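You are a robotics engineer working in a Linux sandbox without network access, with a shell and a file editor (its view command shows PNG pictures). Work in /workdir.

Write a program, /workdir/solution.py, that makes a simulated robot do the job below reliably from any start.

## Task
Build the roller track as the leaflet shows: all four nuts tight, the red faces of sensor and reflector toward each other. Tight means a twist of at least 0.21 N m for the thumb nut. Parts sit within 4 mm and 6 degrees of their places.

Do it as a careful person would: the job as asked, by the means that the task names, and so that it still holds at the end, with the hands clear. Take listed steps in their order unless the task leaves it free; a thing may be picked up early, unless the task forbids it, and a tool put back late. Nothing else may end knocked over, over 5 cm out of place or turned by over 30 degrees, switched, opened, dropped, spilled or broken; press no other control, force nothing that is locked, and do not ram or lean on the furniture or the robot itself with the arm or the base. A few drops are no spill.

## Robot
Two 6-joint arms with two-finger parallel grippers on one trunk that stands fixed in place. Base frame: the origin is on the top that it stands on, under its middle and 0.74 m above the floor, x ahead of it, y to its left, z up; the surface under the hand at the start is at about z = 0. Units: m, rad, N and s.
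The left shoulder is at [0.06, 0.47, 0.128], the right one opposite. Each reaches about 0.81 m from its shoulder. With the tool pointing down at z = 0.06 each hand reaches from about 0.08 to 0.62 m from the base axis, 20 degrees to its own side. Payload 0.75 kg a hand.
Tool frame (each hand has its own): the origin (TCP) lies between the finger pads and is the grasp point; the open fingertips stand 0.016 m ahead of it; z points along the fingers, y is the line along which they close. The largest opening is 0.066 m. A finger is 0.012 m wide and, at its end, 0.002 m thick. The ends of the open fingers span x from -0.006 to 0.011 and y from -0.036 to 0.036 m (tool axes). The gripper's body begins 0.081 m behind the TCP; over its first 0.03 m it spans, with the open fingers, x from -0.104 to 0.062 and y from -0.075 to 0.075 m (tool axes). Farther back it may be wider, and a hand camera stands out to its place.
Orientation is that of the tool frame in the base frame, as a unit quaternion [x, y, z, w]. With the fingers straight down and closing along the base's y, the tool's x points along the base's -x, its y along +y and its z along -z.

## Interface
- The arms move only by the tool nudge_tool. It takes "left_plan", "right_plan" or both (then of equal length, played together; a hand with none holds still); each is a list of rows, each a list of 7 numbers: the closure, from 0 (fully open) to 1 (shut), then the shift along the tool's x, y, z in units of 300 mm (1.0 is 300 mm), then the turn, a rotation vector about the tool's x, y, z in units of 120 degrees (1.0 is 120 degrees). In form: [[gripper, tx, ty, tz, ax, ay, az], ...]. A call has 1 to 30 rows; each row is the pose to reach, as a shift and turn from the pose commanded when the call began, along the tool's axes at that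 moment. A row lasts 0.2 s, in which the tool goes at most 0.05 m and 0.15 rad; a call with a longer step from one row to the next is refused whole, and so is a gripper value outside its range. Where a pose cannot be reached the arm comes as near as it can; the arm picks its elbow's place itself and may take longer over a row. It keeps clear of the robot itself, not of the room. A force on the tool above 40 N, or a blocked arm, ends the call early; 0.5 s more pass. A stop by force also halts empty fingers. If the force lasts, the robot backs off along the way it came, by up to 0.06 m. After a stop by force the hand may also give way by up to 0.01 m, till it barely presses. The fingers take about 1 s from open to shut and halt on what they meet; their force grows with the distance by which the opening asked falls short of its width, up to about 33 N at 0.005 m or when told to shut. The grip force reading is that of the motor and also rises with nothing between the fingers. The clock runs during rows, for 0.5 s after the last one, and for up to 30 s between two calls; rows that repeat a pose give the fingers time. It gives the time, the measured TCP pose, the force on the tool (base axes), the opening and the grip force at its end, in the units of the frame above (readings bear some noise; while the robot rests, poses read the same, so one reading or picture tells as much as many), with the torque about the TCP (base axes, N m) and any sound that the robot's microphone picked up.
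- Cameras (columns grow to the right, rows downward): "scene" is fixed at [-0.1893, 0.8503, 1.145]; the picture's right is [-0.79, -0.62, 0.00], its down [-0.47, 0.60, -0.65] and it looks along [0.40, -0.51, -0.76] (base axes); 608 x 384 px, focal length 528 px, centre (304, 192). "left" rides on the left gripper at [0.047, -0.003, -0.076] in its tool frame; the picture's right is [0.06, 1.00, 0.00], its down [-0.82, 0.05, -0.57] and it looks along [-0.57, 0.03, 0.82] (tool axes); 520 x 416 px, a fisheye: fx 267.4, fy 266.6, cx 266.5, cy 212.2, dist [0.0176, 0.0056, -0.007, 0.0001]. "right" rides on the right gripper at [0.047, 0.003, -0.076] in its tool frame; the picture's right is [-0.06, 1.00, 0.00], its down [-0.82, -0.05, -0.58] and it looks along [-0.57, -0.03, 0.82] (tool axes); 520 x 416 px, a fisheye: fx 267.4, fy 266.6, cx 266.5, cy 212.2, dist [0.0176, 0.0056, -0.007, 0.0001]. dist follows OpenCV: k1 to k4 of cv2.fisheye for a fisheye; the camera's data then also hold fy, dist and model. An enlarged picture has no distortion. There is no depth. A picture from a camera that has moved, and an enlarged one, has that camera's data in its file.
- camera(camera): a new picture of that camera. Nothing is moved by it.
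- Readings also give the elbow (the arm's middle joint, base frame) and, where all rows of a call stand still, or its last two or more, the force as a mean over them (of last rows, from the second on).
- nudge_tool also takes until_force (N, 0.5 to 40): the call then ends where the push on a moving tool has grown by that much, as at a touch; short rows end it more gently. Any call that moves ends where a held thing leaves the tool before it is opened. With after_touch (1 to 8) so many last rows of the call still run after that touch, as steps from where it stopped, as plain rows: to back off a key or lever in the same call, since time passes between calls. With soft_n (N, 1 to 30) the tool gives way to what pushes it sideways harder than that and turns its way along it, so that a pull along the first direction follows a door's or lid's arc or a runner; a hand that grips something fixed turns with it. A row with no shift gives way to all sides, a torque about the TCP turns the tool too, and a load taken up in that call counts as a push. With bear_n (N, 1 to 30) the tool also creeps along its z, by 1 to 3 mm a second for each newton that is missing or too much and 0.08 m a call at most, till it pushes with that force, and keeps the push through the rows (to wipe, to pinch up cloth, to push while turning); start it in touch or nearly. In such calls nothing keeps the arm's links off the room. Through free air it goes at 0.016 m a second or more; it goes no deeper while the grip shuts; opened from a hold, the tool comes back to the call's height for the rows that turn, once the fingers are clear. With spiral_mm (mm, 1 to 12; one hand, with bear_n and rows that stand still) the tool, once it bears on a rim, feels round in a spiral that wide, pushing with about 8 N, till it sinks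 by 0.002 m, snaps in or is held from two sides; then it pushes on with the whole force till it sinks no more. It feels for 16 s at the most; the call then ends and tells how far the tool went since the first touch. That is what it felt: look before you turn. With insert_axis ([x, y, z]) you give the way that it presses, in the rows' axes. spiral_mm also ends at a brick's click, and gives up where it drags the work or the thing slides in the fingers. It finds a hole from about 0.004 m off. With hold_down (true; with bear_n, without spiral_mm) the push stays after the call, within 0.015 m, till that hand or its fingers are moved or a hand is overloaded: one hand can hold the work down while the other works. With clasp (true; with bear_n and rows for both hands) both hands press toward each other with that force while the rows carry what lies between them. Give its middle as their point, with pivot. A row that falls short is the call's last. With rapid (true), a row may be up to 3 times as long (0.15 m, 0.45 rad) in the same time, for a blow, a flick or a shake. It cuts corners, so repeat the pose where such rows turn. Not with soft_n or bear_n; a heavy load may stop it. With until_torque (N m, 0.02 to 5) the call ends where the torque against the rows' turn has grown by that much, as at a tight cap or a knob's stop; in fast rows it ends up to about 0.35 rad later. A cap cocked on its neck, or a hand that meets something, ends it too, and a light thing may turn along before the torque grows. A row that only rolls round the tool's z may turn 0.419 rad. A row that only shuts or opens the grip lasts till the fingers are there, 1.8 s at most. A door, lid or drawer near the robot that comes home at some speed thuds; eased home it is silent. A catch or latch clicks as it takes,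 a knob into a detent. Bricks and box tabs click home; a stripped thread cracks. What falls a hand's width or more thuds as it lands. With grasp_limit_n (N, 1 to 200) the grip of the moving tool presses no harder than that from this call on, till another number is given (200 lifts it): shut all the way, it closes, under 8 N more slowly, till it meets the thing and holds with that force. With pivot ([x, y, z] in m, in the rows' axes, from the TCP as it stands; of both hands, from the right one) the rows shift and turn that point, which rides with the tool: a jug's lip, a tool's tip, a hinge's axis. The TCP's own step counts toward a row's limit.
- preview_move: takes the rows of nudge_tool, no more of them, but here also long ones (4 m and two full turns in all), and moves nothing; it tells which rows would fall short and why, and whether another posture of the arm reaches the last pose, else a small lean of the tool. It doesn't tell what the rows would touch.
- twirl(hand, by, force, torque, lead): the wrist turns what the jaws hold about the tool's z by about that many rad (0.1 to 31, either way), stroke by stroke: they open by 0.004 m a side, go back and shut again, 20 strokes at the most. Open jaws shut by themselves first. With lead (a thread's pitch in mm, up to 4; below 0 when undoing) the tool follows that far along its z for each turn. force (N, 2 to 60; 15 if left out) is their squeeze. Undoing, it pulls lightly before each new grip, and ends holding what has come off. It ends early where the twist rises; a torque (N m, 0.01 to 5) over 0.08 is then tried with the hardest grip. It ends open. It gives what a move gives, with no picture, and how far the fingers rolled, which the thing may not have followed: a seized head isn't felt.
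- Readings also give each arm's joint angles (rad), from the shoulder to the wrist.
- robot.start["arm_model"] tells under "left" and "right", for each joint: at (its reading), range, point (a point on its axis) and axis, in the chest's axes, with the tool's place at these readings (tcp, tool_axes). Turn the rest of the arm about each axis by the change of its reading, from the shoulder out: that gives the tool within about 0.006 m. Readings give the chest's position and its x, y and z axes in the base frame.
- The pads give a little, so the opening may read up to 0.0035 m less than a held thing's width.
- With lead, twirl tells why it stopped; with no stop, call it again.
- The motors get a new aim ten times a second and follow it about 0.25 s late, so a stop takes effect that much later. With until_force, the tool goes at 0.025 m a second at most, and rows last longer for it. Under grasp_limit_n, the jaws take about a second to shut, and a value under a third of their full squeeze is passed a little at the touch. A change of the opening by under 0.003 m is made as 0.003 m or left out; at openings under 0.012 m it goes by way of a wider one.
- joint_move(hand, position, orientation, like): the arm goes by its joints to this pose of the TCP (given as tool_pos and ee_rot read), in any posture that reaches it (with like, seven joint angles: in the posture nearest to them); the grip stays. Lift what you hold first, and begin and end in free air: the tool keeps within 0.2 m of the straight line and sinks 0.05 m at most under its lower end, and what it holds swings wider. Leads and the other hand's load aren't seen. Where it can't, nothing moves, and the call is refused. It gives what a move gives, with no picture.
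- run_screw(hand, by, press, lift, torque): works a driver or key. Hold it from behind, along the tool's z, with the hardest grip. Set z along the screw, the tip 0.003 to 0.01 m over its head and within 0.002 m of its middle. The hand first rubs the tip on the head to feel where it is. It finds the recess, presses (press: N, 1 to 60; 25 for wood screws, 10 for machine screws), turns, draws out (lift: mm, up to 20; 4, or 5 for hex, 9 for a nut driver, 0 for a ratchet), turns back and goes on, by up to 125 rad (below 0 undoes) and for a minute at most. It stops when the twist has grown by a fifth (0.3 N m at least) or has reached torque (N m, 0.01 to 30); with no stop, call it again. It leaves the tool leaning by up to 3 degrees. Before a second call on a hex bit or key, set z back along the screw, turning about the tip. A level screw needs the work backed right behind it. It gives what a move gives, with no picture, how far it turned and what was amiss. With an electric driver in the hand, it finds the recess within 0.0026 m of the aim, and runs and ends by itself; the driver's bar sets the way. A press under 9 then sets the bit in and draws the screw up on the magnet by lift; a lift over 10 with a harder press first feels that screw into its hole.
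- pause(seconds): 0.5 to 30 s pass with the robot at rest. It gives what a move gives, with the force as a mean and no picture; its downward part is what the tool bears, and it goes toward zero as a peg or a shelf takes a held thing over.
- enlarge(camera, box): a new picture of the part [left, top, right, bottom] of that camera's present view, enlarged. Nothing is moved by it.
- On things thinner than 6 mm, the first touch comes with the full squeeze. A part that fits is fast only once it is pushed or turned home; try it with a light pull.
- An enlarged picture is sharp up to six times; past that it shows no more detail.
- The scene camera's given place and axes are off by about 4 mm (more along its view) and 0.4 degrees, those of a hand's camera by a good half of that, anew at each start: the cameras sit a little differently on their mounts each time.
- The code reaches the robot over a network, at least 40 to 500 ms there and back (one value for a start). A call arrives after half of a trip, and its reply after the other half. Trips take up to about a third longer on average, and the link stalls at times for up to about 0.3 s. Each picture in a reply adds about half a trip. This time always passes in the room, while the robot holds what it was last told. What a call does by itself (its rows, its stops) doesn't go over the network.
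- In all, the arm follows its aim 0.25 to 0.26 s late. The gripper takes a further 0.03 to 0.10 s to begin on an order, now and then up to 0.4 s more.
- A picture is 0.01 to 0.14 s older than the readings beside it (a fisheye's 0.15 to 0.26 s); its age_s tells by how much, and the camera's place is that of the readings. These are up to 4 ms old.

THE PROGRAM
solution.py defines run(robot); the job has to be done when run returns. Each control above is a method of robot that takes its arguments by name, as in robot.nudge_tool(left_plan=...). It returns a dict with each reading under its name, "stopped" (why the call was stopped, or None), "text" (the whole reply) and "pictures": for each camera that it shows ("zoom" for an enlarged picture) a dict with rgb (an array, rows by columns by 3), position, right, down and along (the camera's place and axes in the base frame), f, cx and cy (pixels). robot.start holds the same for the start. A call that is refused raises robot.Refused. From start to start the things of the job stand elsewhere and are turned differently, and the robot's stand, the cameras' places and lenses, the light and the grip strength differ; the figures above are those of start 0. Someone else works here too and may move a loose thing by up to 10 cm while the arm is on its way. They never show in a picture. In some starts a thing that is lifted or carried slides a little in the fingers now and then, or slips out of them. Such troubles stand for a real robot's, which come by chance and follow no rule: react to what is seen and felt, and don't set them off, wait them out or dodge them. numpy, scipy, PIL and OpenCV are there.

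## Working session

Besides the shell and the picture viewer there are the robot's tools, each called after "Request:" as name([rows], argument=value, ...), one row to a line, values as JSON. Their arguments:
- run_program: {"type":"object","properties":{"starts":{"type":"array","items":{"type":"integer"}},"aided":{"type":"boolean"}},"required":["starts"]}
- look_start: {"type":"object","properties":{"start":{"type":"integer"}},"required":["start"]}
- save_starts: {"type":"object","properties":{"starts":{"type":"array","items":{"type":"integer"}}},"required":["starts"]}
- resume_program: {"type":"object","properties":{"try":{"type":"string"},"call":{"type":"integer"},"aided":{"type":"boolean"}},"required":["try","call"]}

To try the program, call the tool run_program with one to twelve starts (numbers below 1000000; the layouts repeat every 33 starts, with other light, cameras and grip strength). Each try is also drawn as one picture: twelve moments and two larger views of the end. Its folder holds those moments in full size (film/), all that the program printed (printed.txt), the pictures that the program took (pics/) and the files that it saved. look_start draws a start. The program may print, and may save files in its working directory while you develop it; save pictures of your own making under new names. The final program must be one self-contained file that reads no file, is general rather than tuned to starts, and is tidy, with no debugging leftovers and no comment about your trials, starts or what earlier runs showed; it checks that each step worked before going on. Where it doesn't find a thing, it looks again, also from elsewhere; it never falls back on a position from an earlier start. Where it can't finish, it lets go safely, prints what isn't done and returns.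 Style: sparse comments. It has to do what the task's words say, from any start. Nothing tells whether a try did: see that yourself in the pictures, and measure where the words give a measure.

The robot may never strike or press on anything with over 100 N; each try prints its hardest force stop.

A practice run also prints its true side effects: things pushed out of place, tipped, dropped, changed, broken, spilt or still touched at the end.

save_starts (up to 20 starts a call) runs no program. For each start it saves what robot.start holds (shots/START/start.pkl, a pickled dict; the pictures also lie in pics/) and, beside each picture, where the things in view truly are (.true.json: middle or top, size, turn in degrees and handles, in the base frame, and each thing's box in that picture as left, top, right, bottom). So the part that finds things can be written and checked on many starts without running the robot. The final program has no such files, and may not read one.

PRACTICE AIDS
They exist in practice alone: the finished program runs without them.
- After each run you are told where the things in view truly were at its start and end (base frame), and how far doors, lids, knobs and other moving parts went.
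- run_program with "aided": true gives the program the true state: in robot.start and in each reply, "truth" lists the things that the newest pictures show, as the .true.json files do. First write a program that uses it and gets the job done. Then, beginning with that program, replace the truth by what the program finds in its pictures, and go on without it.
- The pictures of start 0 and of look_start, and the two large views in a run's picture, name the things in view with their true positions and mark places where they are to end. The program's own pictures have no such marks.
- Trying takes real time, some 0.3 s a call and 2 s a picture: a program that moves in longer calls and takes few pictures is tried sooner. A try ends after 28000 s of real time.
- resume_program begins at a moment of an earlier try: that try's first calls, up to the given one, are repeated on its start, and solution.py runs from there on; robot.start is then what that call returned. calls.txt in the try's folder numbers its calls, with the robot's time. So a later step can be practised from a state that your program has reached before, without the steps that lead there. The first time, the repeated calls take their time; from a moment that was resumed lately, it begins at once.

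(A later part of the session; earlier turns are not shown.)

```bash
cd /workdir && cat src/e_find.py
```

```text
# ------------------------------------------------------------ finding parts

# The patches by which a part is spotted from above: colour class, level, half length and half width.
LOOKS = {"strip": [("yellow", 0.016, 0.14, 0.009)], "rail": [("white", 0.04, 0.14, 0.009)],
         "brake roller": [("orange", 0.02, 0.073, 0.014)], "end stop": [("red", 0.062, 0.05, 0.01)],
         "sensor": [("blue", 0.075, 0.017, 0.011)], "reflector": [("white", 0.075, 0.017, 0.011), ("grey", 0.035, 0.017, 0.011)],
         "nut": [("black", 0.014, 0.013, 0.013)],
         "roller": [("steel", 0.037, 0.073, 0.007), ("steel", 0.027, 0.073, 0.007), ("grey", 0.02, 0.075, 0.012)]}
COUNTS = {"strip": 2, "rail": 2, "brake roller": 1, "end stop": 1, "sensor": 1, "reflector": 1, "nut": 4, "roller": 4}
RAISED = 0.025  # a part whose underside is higher than this lies on the track
CERTAIN, SURE, LIKELY, DOUBTFUL = 0.65, 0.55, 0.45, 0.25


def looks(kind, lie):
    if not lie:
        return LOOKS[kind]
    x, y, z = Part(kind, np.eye(4), lie).high
    return [(paint, z, x, y) for paint in {"rail": ("white", "grey"), "reflector": ("white", "grey", "red")}.get(kind, LOOKS[kind][0][:1])]


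def patch(length, width, gap=0.003, rim=0.006):
    a, b = length + gap, width + gap
    return [(-length, length, -0.8 * width, 0.8 * width, 1.0), (-length, length, b, b + rim, -0.3), (-length, length, -b - rim, -b, -0.3),
            (a, a + rim, -width, width, -0.25), (-a - rim, -a, -width, width, -0.25)]


def best_views(views, part, count):
    """The views that show a part best: near, whole and from above."""
    points = apply(part.T, part.points)

    def merit(view):
        ray = view.T[:3, 3] - part.middle
        return view.sees(view.project(points)).mean() ** 2 * ramp(ray[2] / norm(ray), 0.2, 0.8) / (norm(ray) + 0.1)
    merits = [merit(view) for view in views]
    return [views[i] for i in np.argsort(merits)[::-1][:count] if merits[i] > 0.25 * max(merits) > 0]


def showing(view, T, points, boxes):
    """How well the points would show in a view like this one if it were taken with the tool at T, from 0 to 1."""
    eye = apply(T @ inv(view.tool), view.T[:3, 3])
    ray = eye - points
    seen = view.sees(view.project(apply(view.tool @ inv(T), points))) & ~hidden(eye, points, boxes)
    return seen * ramp(ray[:, 2] / norm(ray), 0.4, 0.85) * ramp(norm(ray), 0.55, 0.18)


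def resting(part, distance, angle, height=0.0005):
    """The covariance of a part that lies on something, its place known to about distance and angle."""
    if part.T[2, 3] > RAISED and not part.fitted:
        return spread(distance, distance, 0.004, 1e-4 if part.round else 0.1, max(0.03, 0.002 / part.high[0]), angle)
    if part.round:
        return spread(distance, distance, 0.0015, 1e-4, 0.02, angle)
    propped = 0.002 + 0.2 * norm(part.T[2, :2]) * (part.lie > 0)
    return spread(distance, distance, 0.0015 if part.size[0] > 0.2 or propped > 0.01 else height, propped, propped, angle)


def moved_along(part, fit, view, boxes):
    """Whether a long part shows clearly better somewhere else along its own length than where the fit has it."""
    if part.size[0] < 0.09 or part.evidence(fit) > 0.9:
        return False
    prior = resting(part, 0.003, 0.02) + wobble(view, fit.T)
    others = (Fit([view], part.edges, fit.T @ shift(s * d), prior, (6, 2.5), boxes) for d in np.arange(0.01, 0.106, 0.005) for s in (1, -1))
    return any(other.merit > fit.merit + 3 and part.evidence(other) > max(part.evidence(fit) + 0.1, 0.55) for other in others)


def propped_up(part, fit, views, boxes):
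    """The fit of a long part, or a clearly better one in which it rests on something."""
    prior = spread(0.004, 0.002, 0.004, 1e-4 if part.round else 0.02, 0.04, 0.03)
    lifts = [shift(z=h / 2) @ rot_y(s * h / (0.85 * part.size[0])) for h in (0.012, 0.024) for s in (1, -1)] + [shift(z=0.007)]
    best = max((Fit(views, part.edges, fit.T @ lift, prior, (7, 4, 2.5), boxes) for lift in lifts), key=part.evidence)
    return best if part.evidence(best) > part.evidence(fit) + 0.15 else fit


def face(part, views, boxes, enough=0.15):
    """Turns a part's frame so that its red face, or the top of a toppled part, looks along +y. False if the views don't tell."""
    sign = slots_shown if part.kind == "rail" else seam_shown if part.lie else red_shown
    evidence = sum(s * sign(part, T, view, boxes) for view in views for s, T in ((1, part.T), (-1, part.T @ rot_z(PI))))
    note("face", part.kind, part.lie, round(evidence, 2))
    if evidence < 0:
        part.T = part.T @ rot_z(PI)
    return abs(evidence) > enough


def red_shown(part, T, view, boxes):
    """How strongly a view speaks for the pose T by the red face."""
    uv = view.project(apply(T, lattice((-0.01, 0.011, 0.02), (0.01, 0.011, 0.068), (0.007, 1, 0.0065))))
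    ray = view.T[:3, 3] - part.middle
    weight = ramp(unit(ray) @ T[:3, 1], 0.15, 0.5) * view.sees(uv).mean() ** 2 * ramp(norm(ray), 0.7, 0.3)
    return weight * (ramp(colour("red", view.colours(uv)).mean(), 0.0, 0.12) - 0.25)


def seam_shown(part, T, view, boxes):
    """How strongly a view speaks for the pose T of a toppled box by the dark seam above its foot."""
    x, y, z = part.high
    points = apply(T, [(a, 0.018 - y + b, z) for a in np.linspace(-0.7 * x, 0.7 * x, 18) for b in np.linspace(-0.006, 0.006, 31)])
    uv, ray = view.project(points), view.T[:3, 3] - part.middle
    if not view.sees(uv).all() or hidden(view.T[:3, 3], points, boxes).any():
        return 0.0
    light = tones(view.colours(uv))[2].reshape(3, 6, 31).mean(1)
    dip = np.median((np.minimum(light[:, :-10], light[:, 10:]) - light[:, 5:-5]).max(1))
    return ramp(unit(ray) @ T[:3, 2], 0.4, 0.7) * ramp(norm(ray), 0.45, 0.3) * ramp(dip, 0.008, 0.05)


def slots_shown(part, T, view, boxes):
    """How strongly a view speaks for the pose T of a toppled rail."""
    return Fit([view], part.edges, T, resting(part, 0.001, 0.01) + wobble(view, T), (4, 2.5), boxes).merit / 30


def distinct(found, others, belief):
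    """Those of the parts found that are believed in and overlap no better one, best first."""
    chosen = []
    for part in sorted(found, key=lambda p: -p.belief):
        if part.belief > belief and not any(part.overlaps(other) for other in chosen + others):
            chosen.append(part)
    return chosen


# ----------------------------------------------------------------- the cell

LEAFLET_WIDTH, LEAFLET_DEPTH, LEAFLET_LEAN = 0.42, 0.2, np.radians(20)
CRADLE, NOTCH = np.array([0.115, 0.095]), 0.0205


def distances(points, boxes):
    """The signed distance of each point from each box (pose, low corner, high corner)."""
    T, low, high = (np.array([box[i] for box in boxes]) for i in range(3))
    local = (points[None] - T[:, None, :3, 3]) @ T[:, :3, :3]
    d = np.maximum(low[:, None] - local, local - high[:, None])
    return norm(np.maximum(d, 0)) + np.minimum(d.max(-1), 0)


def post(T, x, y, radius, top):
    return T @ shift(x, y), np.array([-radius, -radius, 0]), np.array([radius, radius, top])


class Cell:
    """What stands on and around the bench."""

    def __init__(self, plate):
        self.plate = plate
        self.grid = Grid((0.0, plate[1, 3] - 0.8), (0.85, plate[1, 3] + 0.8), 0.003)
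        self.floor = np.zeros(self.grid.xy.shape[:2], np.float32)
        self.parts = []
        self.leaflet = self.cradle = None
        self.room = np.ones(self.floor.shape, np.float32)
        self.side, self.wall = plate[1, 3] - 0.62, plate[0, 3] + 0.35

    def find_furniture(self, views):
        grid, (x, y) = self.grid, self.grid.xy.transpose(2, 0, 1)
        self.floor = ramp(grid.share(views, 0.0, "bench")[0], 0.08, 0.35).astype(np.float32)
        flat = np.maximum(self.floor, self.footprint(self.furniture(), 0.004))
        half = LEAFLET_WIDTH / 2
        foot = [(0.003, 0.03, -half, half, -1.0), (0.03, 0.1, -half, half, -0.5), (-0.015, -0.003, -half, half, 0.6),
                (0.0, 0.06, half + 0.003, half + 0.03, 0.2), (0.0, 0.06, -half - 0.03, -half - 0.003, 0.2)]
        yaws = np.radians(np.arange(-12, 12.1, 1.5))
        behind = (np.abs(x - self.plate[0, 3] - 0.2) < 0.1) & (np.abs(y - self.plate[1, 3]) < 0.35)
        for _, *place in grid.peaks([grid.match(flat, foot, a) * behind for a in yaws], yaws, 1, 0.4, (1, 1)):
            self.leaflet = planar(place[0], place[1], 0, place[2])
        a, b = CRADLE
        frame = [(-a, a, -b, b, -1.0), (-a, a, b, b + 0.015, 0.3), (-a, a, -b - 0.015, -b, 0.3), (a, a + 0.015, -b, b, 0.2), (-a - 0.015, -a, -b, b, 0.2)]
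        black = grid.share(views, 0.006, "black")[0]
        yaws = -PI / 2 + np.radians(np.arange(-24, 24.1, 2))
        scores = [grid.match(self.floor, frame, t) * ramp(grid.match(black, frame[:1], t), -0.05, -0.25) for t in yaws]
        for _, *place in grid.peaks(scores, yaws, 1, 0.5, (1, 1)):
            self.cradle = planar(place[0], place[1], 0, place[2])
        self.side = y[0][(self.floor > 0.6).sum(0) > 25].min()
        self.wall = x[:, 0][(self.floor > 0.6).sum(1) > 25].max()

    def footprint(self, boxes, margin):
        """The cells within margin of the boxes, seen from above."""
        mask = np.zeros(self.floor.shape, np.uint8)
        for T, low, high in boxes:
            corners = apply(T, list(itertools.product(*zip(low - margin, high + margin))))
            cv2.fillConvexPoly(mask, cv2.convexHull(np.round((corners[:, :2] - self.grid.low) / self.grid.cell).astype(np.int32)[:, ::-1].copy()), 1)
        return mask > 0

    def leaflet_boxes(self):
        if self.leaflet is None:
            return []
        half = LEAFLET_WIDTH / 2 + 0.005
        return [(self.leaflet @ rot_y(LEAFLET_LEAN), np.array([-0.003, -half, 0]), np.array([LEAFLET_DEPTH, half, 0.3])),
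                (self.leaflet, np.array([-0.003, -half, 0]), np.array([LEAFLET_DEPTH, half, 0.004]))]

    def cradle_boxes(self, rib=0.027):
        if self.cradle is None:
            return []
        a, b = CRADLE
        ribs = [(self.cradle @ shift(y=s * (b - 0.006)), np.array([-a, -0.006, 0]), np.array([a, 0.006, rib])) for s in (1, -1)]
        return [(self.cradle, np.array([-a, -b, 0]), np.array([a, b, 0.006]))] + ribs

    def furniture(self):
        return [(self.plate, PLATE_LOW, PLATE_HIGH)] + self.leaflet_boxes() + self.cradle_boxes()

    def find_clutter(self):
        """Large things that are no part of the job, such as bins, and all that lies off the bench."""
        known = self.footprint(self.furniture() + [box for part in self.parts for box in part.boxes()], 0.014)
        self.floor = np.maximum(self.floor, known & ~self.footprint(self.leaflet_boxes(), 0.014))
        unknown = cv2.morphologyEx(np.uint8((self.floor < 0.5) & ~known), cv2.MORPH_CLOSE, np.ones((4, 4), np.uint8))
        clutter = cv2.morphologyEx(unknown, cv2.MORPH_OPEN, np.ones((21, 21), np.uint8))
        outside, inside = (cv2.distanceTransform(mask, cv2.DIST_L2, 5) for mask in (1 - clutter, clutter))
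        self.room = (outside - inside) * self.grid.cell

    def lay(self, part, T):
        """The pose in which a part comes to lie if it is let go at T. It may be propped on something."""
        raised, T = T[2, 3] > RAISED, planar(T[0, 3], T[1, 3], 0, yaw_of(T))
        axis = np.eye(3)[part.size[:2].argmax()]
        s = np.linspace(-1, 1, 33) * (part.high @ axis - 0.001)
        supports = [(self.plate, PLATE_LOW, PLATE_HIGH)] + self.cradle_boxes(NOTCH) + (self.track() if raised or part.round else [])
        if part.lie:
            supports += [box for box in self.boxes(part) if box[2][2] < 0.03 and box[0][2, 3] < 0.004]
        aside = np.cross(axis, UP)
        inside = np.any([distances(apply(T, np.outer(s, axis) + k * part.high * aside + 0.005 * UP), supports) < 0
                         for k in ((-0.7, 0, 0.7) if part.lie else (0,))], axis=0)
        ground = (inside * np.array([[high[2]] for _, _, high in supports])).max(0)
        if not (part.round or part.lie or raised):
            return T @ shift(z=ground[16])
        radius = ROLLER_RADIUS * part.round
        slopes = np.linspace(-0.45, 0.45, 181)
        heights = (ground + np.where(np.abs(s) < ROLLER_BODY, radius, radius / 4) - np.outer(slopes, s)).max(1)
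        best = np.argmin(heights + 1e-4 * np.abs(slopes))
        return T @ exp6(np.r_[0, 0, heights[best], aside * np.arctan(slopes[best])]) @ shift(z=-radius)

    def boxes(self, without=None):
        return [box for part in self.parts if part is not without for box in part.boxes()]

    def track(self):
        """The fitted parts, as boxes that reach down to the bench."""
        boxes = [box for part in self.parts if part.fitted for box in part.boxes()]
        return [(shift(z=-T[2, 3]) @ T, low * [1, 1, 0], high + T[2, 3] * UP) for T, low, high in boxes]

    def detect(self, kind, lie, views, raised, suspect):
        """Candidates on the bench or on the track, or just round a suspect: patches of the right colour, fitted with the part's edges."""
        found, count = [], self.missing(kind)
        mask = self.footprint(self.track(), 0.04) & ~self.footprint(self.boxes() * ("roller" in kind), 0.0) if raised else self.open_ground()
        mask = mask * self.footprint(suspect.boxes(), 0.025) if suspect else mask
        ground = raised * (AXLE - ROLLER_RADIUS if "roller" in kind else AXLE + ROLLER_RADIUS)
        for paint, level, length, width in looks(kind, lie):
            if len(distinct(found, self.parts, SURE)) >= count:
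                break
            yaws = [0.0] if kind == "nut" else np.arange(0, PI, min(0.2, 0.007 / max(length, width)))
            share = self.grid.share(views, ground + level, paint)[0] ** (1 if kind in ("rail", "roller") else 2)
            scores = [self.grid.match(share, patch(length, width), yaw) * mask for yaw in yaws]
            for score, x, y, yaw in self.grid.peaks(scores, yaws, count + 7, 0.15, (1.2 * length, max(0.018, width))):
                part = Part(kind, planar(x, y, ground, yaw), lie)
                sure = distinct(found, self.parts, SURE)
                starts = [part.T] + [part.T @ rot_z(PI)] * (lie > 0)
                if part.round:
                    starts += [part.T @ shift(d) for d in (-0.014, -0.007, 0.007, 0.014)]
                elif kind == "rail":
                    starts += [T @ shift(d) for T in starts for d in (-0.048, -0.032, -0.016, 0.016, 0.032, 0.048)]
                elif length < 0.02:
                    starts += [part.T @ rot_z(a) for a in (-0.35, 0.35)]
                laid = [self.lay(part, T) for T in starts]
                part.T = laid[0]
                starts = laid + starts * int(raised or lie > 0 and part.T[2, 3] > 0)
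                near = best_views(views, part, 4)
                if near and len(sure) < count and not any(part.overlaps(other) for other in sure):
                    prior = resting(part, 0.004, min(0.2, 0.004 / max(length, width)))
                    fit = max((Fit(near, part.edges, T, prior, (7, 4, 2.5), self.boxes()) for T in starts), key=part.evidence)
                    fit = propped_up(part, fit, near, self.boxes()) if suspect and part.size[0] > 0.15 else fit
                    part.T, part.belief = fit.T, score ** 0.3 * (part.evidence(fit) * fit.seen / (fit.seen + 3)) ** 0.7
                    part.belief *= 0.92 if lie and kind == "strip" else 1
                    found.append(part)
        return found

    def open_ground(self):
        """Where a loose part may lie, from 0 to 1."""
        taken = self.footprint(self.boxes(), 0.003)
        flat = np.maximum(self.floor, self.footprint(self.furniture(), 0.0) | taken)
        within = np.minimum(*[norm(self.grid.xy - shoulder(side)[:2]) for side in (1, -1)]) < 0.8
        return (within & ~(taken | self.footprint(self.leaflet_boxes(), 0.0))) * ramp(cv2.blur(flat, (33, 33)), 0.1, 0.55)

    def missing(self, kind):
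        return COUNTS[kind] - sum(part.kind == kind for part in self.parts)

    def before(self, seat, seats):
        """The cell as it will be when the seat's turn has come."""
        cell = copy.copy(self)
        cell.parts = self.parts + [Part(other.kind, self.plate @ other.T) for other in seats[:seats.index(seat)] if not other.part]
        return cell


def in_fingers(part, held, view, last):
    """Fits a part that the tool took at the pose held. Gives the fit and whether the part has slid since."""
    tips = held @ shift(*TIP)
    A = np.zeros((6, 6))
    A[:3, :3] = A[3:, 3:] = tips[:3, :3]
    A[:3, 3:] = np.cross(np.eye(3), tips[:3, 3]) @ tips[:3, :3]
    A[3] *= not part.round
    guess = view.tool @ inv(held)
    firm, loose = (A @ spread(*s) @ A.T + spread(*[1e-5] * 6)
                   for s in ((0.0009, 0.0006, 0.0009, 0.012, 0.03, 0.012), (0.01, 0.0007, 0.015, 0.02, 0.2, 0.06)))
    rng = np.random.default_rng(0)

    def search(covariance, best, count, reaches):
        for _ in range(count):
            start = best.T @ exp6(rng.multivariate_normal(np.zeros(6), covariance[1]))
            best = max(best, Fit([view], part.edges, guess, covariance[0], reaches, start=start), key=lambda fit: fit.merit)
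        return best
    steady = max((Fit([view], part.edges, guess, firm, reaches, start=T) for T in (guess, view.tool @ inv(last))
                  for reaches in ((10, 6, 4, 2.5), (4, 2.5))), key=lambda fit: fit.merit)
    steady = search((firm, firm * 0.5), steady, 6, (4, 2.5))
    slid = Fit([view], part.edges, guess, loose, (14, 9, 6, 4, 2.5), start=view.tool @ inv(last))
    if max(steady.score, slid.score) < 0.6:
        slid = search((loose, loose * 0.5), slid, 40, (14, 9, 6, 4, 2.5))
    slid = search((loose, firm), slid, 6, (4, 2.5))
    tips = apply(inv(slid.T) @ view.tool, TIP)
    plausible = slid.score > 0.5 and -0.004 < tips[2] < part.size[2] and np.all(np.abs(tips[:2]) < part.high[:2] + 0.003)
    return (slid, True) if plausible and slid.merit > steady.merit + 0.08 * steady.seen + 2 else (steady, False)
```

```bash
cd /workdir && cat src/f_plan.py
```

```text
# ----------------------------------------------------------------- planning

CRUISE = 0.11
NUT_WIDTH, NUT_OPENING, STROKE = 0.031, 0.043, 2.8
NUT_RUN, NUT_TURN = 0.007, 35.2  # how far a nut sinks and turns from the start of the thread to the strip
CAMERA, SIGHT = np.array([0.047, 0, -0.076]), np.array([-0.57, 0, 0.82])
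PIN_TOP = 0.026
PINS = [(x, y) for x in (0.168, 0.188) for y in (0.088, -0.088)] + [(0.207, 0.035), (0.207, -0.035)]
# Heights of the fingertips over a part's underside, the best first, and places along the part.
HOLDS = {"rail": ((0.012, 0.021, 0.03), (0, 0.024, 0.048)), "strip": ((0.005, 0.009), (0, 0.024, 0.048, 0.072)),
         "roller": ((0.006, 0.0105), (0, 0.03, 0.045)), "brake roller": ((0.006, 0.0105), (0, 0.03, 0.045)), "nut": ((0.005, 0.0085), (0,)),
         "end stop": ((0.03, 0.042, 0.052), (0, 0.02, 0.032)), "sensor": ((0.04, 0.052, 0.062), (0,)), "reflector": ((0.04, 0.052, 0.062), (0,))}


def hover(x, y, z, yaw=0.0, tilt=0.0):
    return planar(x, y, z, yaw) @ rot_y(PI - tilt)


def finger_section(h):
    """The corners of the section of a shut finger, h behind its tip, in the tool frame."""
    x0, x1 = (np.interp(h, (0, 0.02, 0.04, 0.06), x) for x in ((-0.001, -0.011, -0.022, -0.03), (0.009, 0.0125, 0.017, 0.028)))
    return np.array([(x0, 0.082 * h, TIP[2] - h), (x1, min(0.0012 + 0.45 * h, 0.027), TIP[2] - h)])


HAND_BOXES = np.array([((-0.036, -0.076, -0.105), (0.03, 0.076, -0.077)), ((0.04, -0.011, -0.105), (0.063, 0.011, -0.072)),
                       ((-0.104, -0.03, -0.145), (-0.04, 0.03, -0.095))])
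BODY = np.concatenate([lattice(*box, 0.026) for box in HAND_BOXES])
FINGER = np.unique(np.concatenate([lattice(*finger_section(h), (0.006 + 0.1 * h) * np.array([1, 9, 1]))
                                   for h in (0, 0.006, 0.012, 0.02, 0.028, 0.037, 0.047, 0.058, 0.072)]), axis=0)


def joints(arm, q):
    """Where shoulder, elbow and wrist are, and the tool's pose."""
    q = q + arm.offsets
    T = forward(arm.side, q)
    elbow = apply(pose(shoulder(arm.side)) @ rot_z(-arm.side * q[0]) @ rot_y(q[1]), [CRANK, 0, UPPER])
    return shoulder(arm.side), elbow, apply(T, [0, 0, -HAND]), T


def beam(a, b, radius):
    x = unit(b - a)
    y = unit(np.cross(x, [0.01, 0.02, 1]))
    return pose(a, np.c_[x, y, np.cross(x, y)]), -np.full(3, radius), np.array([norm(b - a) + radius, radius, radius])


def arm_boxes(arm, q, opening):
    root, elbow, wrist, T = joints(arm, q)
    boxes = [beam(root, elbow, 0.05), beam(elbow, wrist, 0.045), (T, np.array([-0.045, -0.045, -HAND]), np.array([0.045, 0.045, -0.1]))]
    boxes += [(T, low, high) for low, high in HAND_BOXES]
    for a, b in itertools.pairwise((0, 0.015, 0.03, 0.045, 0.095)):
        corners = np.r_[finger_section(a), finger_section(b)] + [0, opening / 2, 0]
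        boxes += [(T, side.min(0), side.max(0)) for side in (corners, corners * [1, -1, 1])]
    return boxes


class Space:
    """The room that one arm has among the things of the cell."""

    def __init__(self, cell, arm, other=None, without=None):
        self.cell, self.arm = cell, arm
        big = np.full(3, 2.0)
        ground = np.clip(without.T[2, 3], -0.006, 0) if without else 0  # far from the plate, the part tells the bench's level best
        self.boxes = cell.furniture() + [(shift(z=ground - 2), -big, big), (shift(y=cell.side - 2.03), -big, big), (shift(cell.wall + 2), -big, big)]
        self.boxes += [post(cell.plate, x, y, 0.004, STUD_TOP) for x, y in STUDS] + [post(cell.plate, x, y, 0.003, PIN_TOP) for x, y in PINS]
        self.boxes += [post(np.eye(4), 0, 0, 0.025, 1.5), post(np.eye(4), 0, 0, 0.05, 0.04)]
        self.boxes += cell.boxes(without) + (arm_boxes(other, other.q, other.opening) if other else [])
        self.bases = [post(np.eye(4), *shoulder(side)[:2], 0.06, 0.18) for side in (1, -1)]

    def gap(self, points, radii, boxes):
        """The least distance of balls from the boxes and from the clutter."""
        middle = points.mean(0)
        near = distances(middle[None], boxes)[:, 0] < norm(points - middle).max() + 0.08
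        gaps = distances(points, [box for box, keep in zip(boxes, near) if keep] or boxes[:1]).min(0)
        cells = np.clip(np.round((points[:, :2] - self.cell.grid.low) / self.cell.grid.cell).astype(int), 0, np.array(self.cell.room.shape) - 1)
        room = self.cell.room[cells[:, 0], cells[:, 1]]
        return (np.minimum(gaps, np.maximum(room, points[:, 2] - np.interp(room, (-0.025, -0.012), (0.095, 0.062)))) - radii).min()

    def clearance(self, q, opening, load=None):
        """How far the arm, with the points of its load, keeps from everything."""
        root, elbow, wrist, T = joints(self.arm, q)
        finger = FINGER + [0, opening / 2, 0]
        groups = [(finger, 0.0), (finger * [1, -1, 1], 0.0), (BODY, 0.004)] + ([] if load is None else [(load, 0.0)])
        points = apply(T, np.concatenate([group for group, _ in groups]))
        radii = np.concatenate([np.full(len(group), radius) for group, radius in groups])
        links = np.r_[np.linspace(root, elbow, 7)[3:], np.linspace(elbow, wrist, 9)[1:], np.linspace(wrist, apply(T, [0, 0, -0.13]), 3)[1:]]
        return min(self.gap(points, radii, self.boxes + self.bases), self.gap(links, 0.05, self.boxes))

    def free(self, q0, q1, opening, load, margin):
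        a, b = forward(self.arm.side, q0), forward(self.arm.side, q1)
        n = int(max(norm(a[:3, 3] - b[:3, 3]) / 0.025, np.abs(q1 - q0).max() / 0.1)) + 2
        return all(self.clearance(q0 + (q1 - q0) * t, opening, load) > margin for t in sorted(np.arange(1, n) / n, key=lambda t: abs(t - 0.5)))

    def route(self, q0, q1, opening, load=None):
        """Joint targets that lead from q0 to q1 through free air, or None."""
        margin = min(0.012, self.clearance(q0, opening, load) - 0.002, self.clearance(q1, opening, load) - 0.002)
        if self.free(q0, q1, opening, load, margin):
            return [q1]
        rng = np.random.default_rng(0)
        vias = []
        for i in range(400):
            t, width = np.clip(rng.uniform(-0.2, 1.2), 0, 1), 0.1 + i / 400
            q = q0 + (q1 - q0) * t + rng.normal(size=6) * width * [0.4, 0.4, 0.4, 0.2, 0.4, 1.5] + np.array([0, -0.3, 0, 0, 0, 0]) * width
            if np.all(q > Q_LOW + 0.05) and np.all(q < Q_HIGH - 0.05) and self.clearance(q, opening, load) > 0.02:
                vias.append(q)
        first, second = [], []
        for q in sorted(vias, key=lambda q: norm(q - q0) + norm(q - q1))[:200]:
            legs = self.free(q0, q, opening, load, margin), self.free(q, q1, opening, load, margin)
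            if all(legs):
                return [q, q1]
            first, second = first + [q] * legs[0], second + [q] * legs[1]
        for a, b in itertools.product(first[:12], second[:12]):
            if self.free(a, b, opening, load, margin):
                return [a, b, q1]
        return None

    def stroke(self, T, grip):
        """How far the hand can turn a nut that stands at T clockwise, with room to open its fingers."""
        last = None
        for turn in np.arange(0, STROKE + 0.1, 0.2):
            q = self.arm.solve(T @ rot_z(-turn) @ grip, 0.06)
            if q is None or (last is not None and np.abs(q - last).max() > 0.5) or self.clearance(q, NUT_OPENING) < 0.007:
                return turn - 0.2
            last = q
        return STROKE

    def strokes(self, T):
        """The best way to run down the nut that stands at T: merit, its pose at the start of a stroke, grip, stroke, way there."""
        best = None
        for tilt in np.radians([0, 7, -7, 14, -14, 22, -22, 30, -30, 40]):
            grip = shift(z=0.006) @ rot_y(PI - tilt) @ shift(*-TIP)
            for yaw in np.arange(0, 2 * PI, 0.2):
                if best is None or best[0] < STROKE - 4 * abs(tilt):
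                    stroke = self.stroke(T @ rot_z(yaw), grip)
                    better = stroke > 0.5 and (best is None or stroke - 4 * abs(tilt) > best[0])
                    way = better and self.access(T @ rot_z(yaw) @ grip, 0.02, 0.045, NUT_OPENING)
                    if way:
                        best = stroke - 4 * abs(tilt), T @ rot_z(yaw), grip, stroke, Reach(T @ rot_z(yaw) @ grip, 0.026, way[0], NUT_OPENING, 0)
        return best

    def access(self, T, rise, lift, opening, load=None):
        """The way from T straight up by rise and on up by lift in all: its top pose and its cost, or None."""
        arm = self.arm
        ends = [arm.solve(shift(z=z) @ T, 0.04) for z in (0, rise)]
        if any(q is None for q in ends):
            return None
        least = 1.0
        for z in np.linspace(0, rise, int(rise / 0.02) + 2):
            q = arm.solve(shift(z=z) @ T)
            least = min(least, -1 if q is None else self.clearance(q, opening))
            if least < 0.0015:
                return None
        inward = unit((shoulder(arm.side) - T[:3, 3]) * [1, 1, 0])
        for pull in (0, 0.015, 0.03, 0.06, -0.03):
            top = pose(inward * pull + UP * max(lift, rise)) @ T
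            way = [arm.solve(blend(shift(z=rise) @ T, top, t), 0.03) for t in (1, 0.66, 0.33)]
            if all(q is not None and self.clearance(q, opening, load if pull else None) > 0.002 for q in way):
                if self.clearance(way[0], MAX_OPENING, load) > 0.004:
                    stretch = ramp(min(q[2] for q in ends), 1.3, 0.8)
                    limit = ramp(min(np.minimum(q - Q_LOW, Q_HIGH - q)[3:].min() for q in ends), 0.3, 0.0)
                    return top, 1.5 * stretch ** 2 + limit + 2 * ramp(least, 0.004, 0.0015) + 10 * abs(pull)
        return None


class Grip:
    """A way to hold a part: the tool's pose in the part's frame. It may tilt along the pads and lean a little across them."""

    def __init__(self, part, height, rank, along, turn, tilt, lean):
        across = part.kind != "nut" and abs(np.sin(turn)) > 0.5
        self.width = NUT_WIDTH if part.kind == "nut" else part.size[0 if across else 1]
        self.height, self.along = height, along
        self.T = rot_z(turn) @ shift(along, 0, height) @ rot_x(lean) @ rot_y(PI - tilt) @ shift(*-TIP)
        self.load = apply(inv(self.T), part.points)
        self.cost = (tilt / 0.45) ** 2 + 25 * abs(lean) + rank * (0.7 if part.size[2] > 0.035 else 2 if part.kind == "nut" else 4) + across * (not part.lie)
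        if part.round:
            caps = unit(apply(inv(self.T), [(-ROLLER_BODY, 0, 0.028), (ROLLER_BODY, 0, 0.028)]) - CAMERA)
            self.cost += (along / 0.05) ** 2 + 1.5 * ((caps @ SIGHT)[caps[:, 0].argmax()] < np.cos(0.72))
        else:
            self.cost += (along / (0.035 if part.kind == "strip" else 0.024)) ** 2

    def holds(self, opening):
        return -0.0055 < opening - self.width < 0.0035


@functools.cache
def grips(kind, lie=0):
    heights, places = HOLDS[kind]
    count = {"nut": 6, "sensor": 4, "reflector": 4}.get(kind, 2)
    turns = np.arange(count) * 2 * PI / count
    if lie:
        heights, places, turns = (0.005, 0.01), (0.02,) if kind in HOUSINGS else (0.026, 0.036), turns[1::2] if kind in HOUSINGS else turns
    choices = (sorted({*places, *np.negative(places)}), turns,
               np.radians([0, 8, -8, 16, -16, 25, -25, 35, -35, 45, 54, 62]), (0.0,) if "roller" in kind or kind == "nut" else (0.0, 0.07, -0.07))
    part = Part(kind, np.eye(4), lie)
    found = [Grip(part, height, rank, *choice) for rank, height in enumerate(heights) for choice in itertools.product(*choices)]
    return sorted((grip for grip in found if grip.cost < 8.5), key=lambda grip: grip.cost)


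class Reach:
    """How an arm gets at a part in a given pose: tool pose, straight rise, pose to travel from, finger opening, cost."""

    def __init__(self, T, rise, top, opening, cost):
        self.T, self.rise, self.top, self.opening, self.cost = T, rise, top, opening, cost


def reach(space, part, T, grip, rise=None, leans=(0.0,)):
    """The best way to come at the part lying at T with that grip. The hand may lean aside by one of the leans."""
    rise = part.size[2] - grip.height + 0.012 if rise is None else rise
    pivot = ROLLER_RADIUS if part.round else grip.height
    best = None
    for lean in leans:
        axis = grip.T[:3, 1]
        tool = T @ shift(z=pivot) @ exp6(np.r_[0, 0, 0, lean * np.cross(axis, UP)]) @ shift(z=-pivot) @ grip.T
        for margin in (0.006, 0.004):
            extra = (lean / 0.12) ** 2 * (0.3 if part.round else 1) + 300 * (0.006 - margin)
            if best is None or extra < best.cost:
                slant = max(0, abs(lean) - 0.08) * (part.size[2] - grip.height) * (not part.round)
                opening = min(grip.width + 2 * (margin + slant), MAX_OPENING)
                way = space.access(tool, rise, CRUISE - apply(T, part.points)[:, 2].min(), opening, grip.load)
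                if way and (best is None or way[1] + extra < best.cost):
                    best = Reach(tool, rise, way[0], opening, way[1] + extra)
    return best


class Seat:
    """The place of a part on the plate. Below the level mouth it is caught by studs, pins or slots."""

    def __init__(self, kind, T, mouth, name):
        self.kind, self.T, self.mouth, self.name = kind, T, mouth, name
        self.part = None
        self.turned = 0.0
        self.snug = self.done = False

    def poses(self):
        """The poses of the part that fill the seat equally well."""
        count = {"sensor": 1, "reflector": 1, "nut": 12}.get(self.kind, 2)
        return [self.T @ rot_z(2 * PI * i / count) for i in range(count)]


RAIL_TOP = PLATE_TOP + SIZES["rail"][2]
STRIP_TOP = RAIL_TOP + SIZES["strip"][2]
AXLE = 0.042


def seats():
    """The leaflet's steps in their order, in the plate's frame."""
    sides = (("far", 0.088), ("near", -0.088))
    found = [Seat("rail", shift(0, y, PLATE_TOP), STUD_TOP, name + " rail") for name, y in sides]
    found += [Seat("brake roller" if i == 3 else "roller", planar(x, 0, AXLE - ROLLER_RADIUS, PI / 2), RAIL_TOP, "roller %d" % (i + 1))
              for i, x in enumerate(SLOTS)]
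    found += [Seat("strip", shift(0, y, RAIL_TOP), STUD_TOP, name + " strip") for name, y in sides]
    found += [Seat("nut", shift(x, y, STRIP_TOP), STUD_TOP, "nut %d" % (i + 1)) for i, (x, y) in enumerate(STUDS)]
    return found + [Seat("end stop", planar(0.207, 0, PLATE_TOP, PI / 2), PIN_TOP, "end stop"),
                    Seat("sensor", planar(0.178, 0.088, PLATE_TOP, PI), PIN_TOP, "sensor"),
                    Seat("reflector", shift(0.178, -0.088, PLATE_TOP), PIN_TOP, "reflector")]


class Move:
    """One carry: the arm takes the part with the grip and sets it down at T, which is its seat or a spot on the bench."""

    def __init__(self, arm, part, grip, take, T, put, cost, seat=None):
        self.arm, self.part, self.grip, self.take, self.T, self.put, self.cost, self.seat = arm, part, grip, take, T, put, cost, seat
        self.origin = part.T


LEANS = (0.0, 0.1, -0.1, 0.2, -0.2)


class Planner:
    def __init__(self, cell, arms, seats):
        self.cell, self.arms, self.seats = cell, arms, seats

    def takes(self, part, arms, cell=None):
        """Yields (arm, grip, reach) for the ways in which the arms can take the part, the best grips first."""
        spaces = {arm: Space(cell or self.cell, arm, without=part) for arm in arms if norm(part.middle - shoulder(arm.side)) < 0.82}
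        for grip, arm in itertools.product(grips(part.kind, part.lie), spaces):
            way = reach(spaces[arm], part, part.T, grip, leans=LEANS + (0.35, -0.35) * part.round)
            if way:
                way.cost += part.tried.count((arm, grip))
                yield arm, grip, way

    def seating(self, arm, part, grip, seat):
        """The best pose in the seat for that grip, and the way to it."""
        if part.kind == "strip" and np.abs(SLOTS - grip.along).min() < ROLLER_RADIUS:  # a finger would drag a roller along
            return None
        space = Space(self.cell, arm, without=part)
        options = []
        for early in (0,) if part.kind == "nut" else (0, 0.005, 0.012, 0.02, 0.03):
            for T in seat.poses() if not options and (early == 0 or early < 0.55 * (seat.mouth - seat.T[2, 3])) else []:
                T = shift(z=early) @ self.cell.plate @ T
                way = reach(space, part, T, grip, seat.mouth + 0.007 - T[2, 3], LEANS if part.round else (0.0,))
                stroke = space.stroke(shift(z=NUT_RUN) @ T, grip.T) if way and part.kind == "nut" else STROKE
                if way and stroke > 0.7:
                    way.cost += (1 + 50 * early) * (early > 0) + 2 * ramp(stroke, 2.4, 0.6)
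                    options.append((way.T @ inv(grip.T), way))
        return min(options, key=lambda option: option[1].cost, default=None)

    def direct(self, part, seat):
        best = None
        for arm, grip, take in self.takes(part, self.arms):
            if best and grip.cost > best.cost:
                break
            option = self.seating(arm, part, grip, seat)
            if option and (best is None or grip.cost + take.cost + option[1].cost < best.cost):
                best = Move(arm, part, grip, take, *option, grip.cost + take.cost + option[1].cost, seat)
        return best

    def spots(self, part, near, without):
        """Free places on the bench for a part, nearest to the point near first."""
        cell = self.cell
        boxes = Space(cell, self.arms[0], without=without).boxes
        boxes = [box for box in boxes if apply(box[0], box[2])[2] > 0.001]
        taken = cell.footprint(boxes, 0.0) | (cell.room < 0)
        room = cv2.distanceTransform(np.uint8(~taken), cv2.DIST_L2, 5) * cell.grid.cell
        outline = lattice(part.low * [1, 1, 0], part.high * [1, 1, 0], 0.02)[:, :2]
        places = cell.grid.xy[3::7, 3::7].reshape(-1, 2)
        found = []
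        for yaw in np.arange(0, PI if part.kind != "nut" else 0.1, PI / 6):
            cells = np.round((places[:, None] + outline @ rot_z(yaw)[:2, :2].T - cell.grid.low) / cell.grid.cell).astype(int)
            cells = np.clip(cells, 0, np.array(room.shape) - 1)
            gap = room[cells[..., 0], cells[..., 1]].min(1)
            cost = norm(places - near) * 10 + 2 * ramp(gap, 0.045, 0.015)
            found += [(c, planar(*p, 0, yaw)) for c, p in zip(cost[gap > 0.015], places[gap > 0.015])]
        return [T for _, T in sorted(found, key=lambda f: f[0])]

    def aside(self, part, seat):
        """A carry to a spot on the bench from which the part can be brought into its seat."""
        goal = self.cell.plate @ seat.T
        takes = {arm: list(itertools.islice(self.takes(part, [arm]), 8)) for arm in self.arms}
        ends = {}
        for arm in self.arms:
            options = ((grip, self.seating(arm, part, grip, seat)) for grip in grips(part.kind) if norm(goal[:3, 3] - shoulder(arm.side)) < 0.82)
            ends[arm] = [(grip, option[1].cost) for grip, option in itertools.islice((o for o in options if o[1]), 12)]
        best = None
        for first, second in itertools.product(self.arms, repeat=2):
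            if not takes[first] or not ends[second]:
                continue
            floor = min(grip.cost + way.cost for _, grip, way in takes[first]) + min(grip.cost + cost for grip, cost in ends[second])
            near = np.array([0.17, 0.0]) if first is not second else (shoulder(first.side)[:2] + part.T[:2, 3] + goal[:2, 3]) / 3
            spaces = Space(self.cell, first, without=part), Space(self.cell.before(seat, self.seats), second, without=part)
            for spot in self.spots(part, near, part)[:60]:
                if best and best.cost < floor + 0.6:
                    break
                for T in (spot, spot @ rot_z(PI)) if part.kind in HOUSINGS else (spot,):
                    onward = next((grip.cost + cost + way.cost for grip, cost in sorted(ends[second], key=lambda e: e[0].cost + e[1])[:6]
                                   for way in [reach(spaces[1], part, T, grip)] if way), None)
                    for _, grip, take in takes[first] if onward is not None else []:
                        cost = grip.cost + take.cost + onward
                        put = reach(spaces[0], part, T, grip) if best is None or cost < best.cost else None
                        if put and (best is None or cost + put.cost < best.cost):
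                            best = Move(first, part, grip, take, T, put, cost + put.cost)
        return best

    def clearing(self):
        """A carry that clears away a part which lies on the plate, or which the growing track would shut in."""
        frame = [(self.cell.plate, PLATE_LOW + [0.004, 0.004, 0], PLATE_HIGH + [-0.004, -0.004, 0.1])]
        for part in self.cell.parts:
            gap = distances(apply(part.T, part.points), frame).min()
            if not part.fitted and not part.lie and gap < 0.12:
                seats = [seat for seat in self.seats if seat.kind == part.kind and not seat.part]
                later = gap > 0 and next(self.takes(part, self.arms, self.cell.before(seats[-1], self.seats)), None)
                move = not (later and later[1].cost + later[2].cost < 6) and self.aside(part, seats[0])
                if move and (not later or gap < 0 or norm((move.T - part.T)[:2, 3]) > 0.05):
                    return move
        return None

    def handover(self, part):
        """Two carries that stand a toppled part up: one hand holds it out aslant, the other takes it and sets it down."""
        upright = Part(part.kind, np.eye(4))
        takes = sorted(itertools.islice(self.takes(part, self.arms), 24), key=lambda take: take[1].cost + take[2].cost)
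        spots = self.spots(upright, np.array([0.17, 0.0]), part)[:80]
        for (giver, grip, take), x, yaw in itertools.product(takes, (0.27, 0.2), (0, 0.4, -0.4)):
            taker = self.arms[giver is self.arms[0]]
            T = planar(x, 0, 0.21, yaw + PI * (giver.side > 0)) @ rot_x(PI / 4)
            if any(q is None or Space(self.cell, giver, without=part).clearance(q, grip.width, grip.load) < 0.02
                   for q in (giver.solve(T @ grip.T @ shift(z=-back), 0.15) for back in (0.06, 0))):
                continue
            space = Space(self.cell, taker, without=part)
            space.boxes += arm_boxes(giver, giver.solve(T @ grip.T), grip.width + 0.005)
            for hold in grips(part.kind):
                tool = T @ part.upright @ hold.T
                if all(q is not None and space.clearance(q, hold.width + 0.016) > 0.009
                       for q in (taker.solve(tool @ shift(z=-back), 0.15) for back in (0, 0.02, 0.045, 0.08))):
                    ground = Space(self.cell, taker, without=part)
                    for spot in (spot @ rot_z(a) for spot in spots for a in (0, PI)):
                        put = reach(ground, upright, spot, hold)
                        if put and put.cost < 1:
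                            upright.T = spot
                            return Move(giver, part, grip, take, T, None, 0), Move(taker, upright, hold, put, spot, put, 0)
        return None

    def next_move(self, parts, seat, detour=2.5):
        """The best carry that brings one of the parts into the seat or toward it."""
        moves = [move for part in parts for move in [self.direct(part, seat)] if move]
        if min((move.cost for move in moves), default=99) > detour:
            for part in parts:
                move = self.aside(part, seat)
                if move:
                    move.cost += detour
                    moves.append(move)
        return min(moves, key=lambda move: move.cost, default=None)
```

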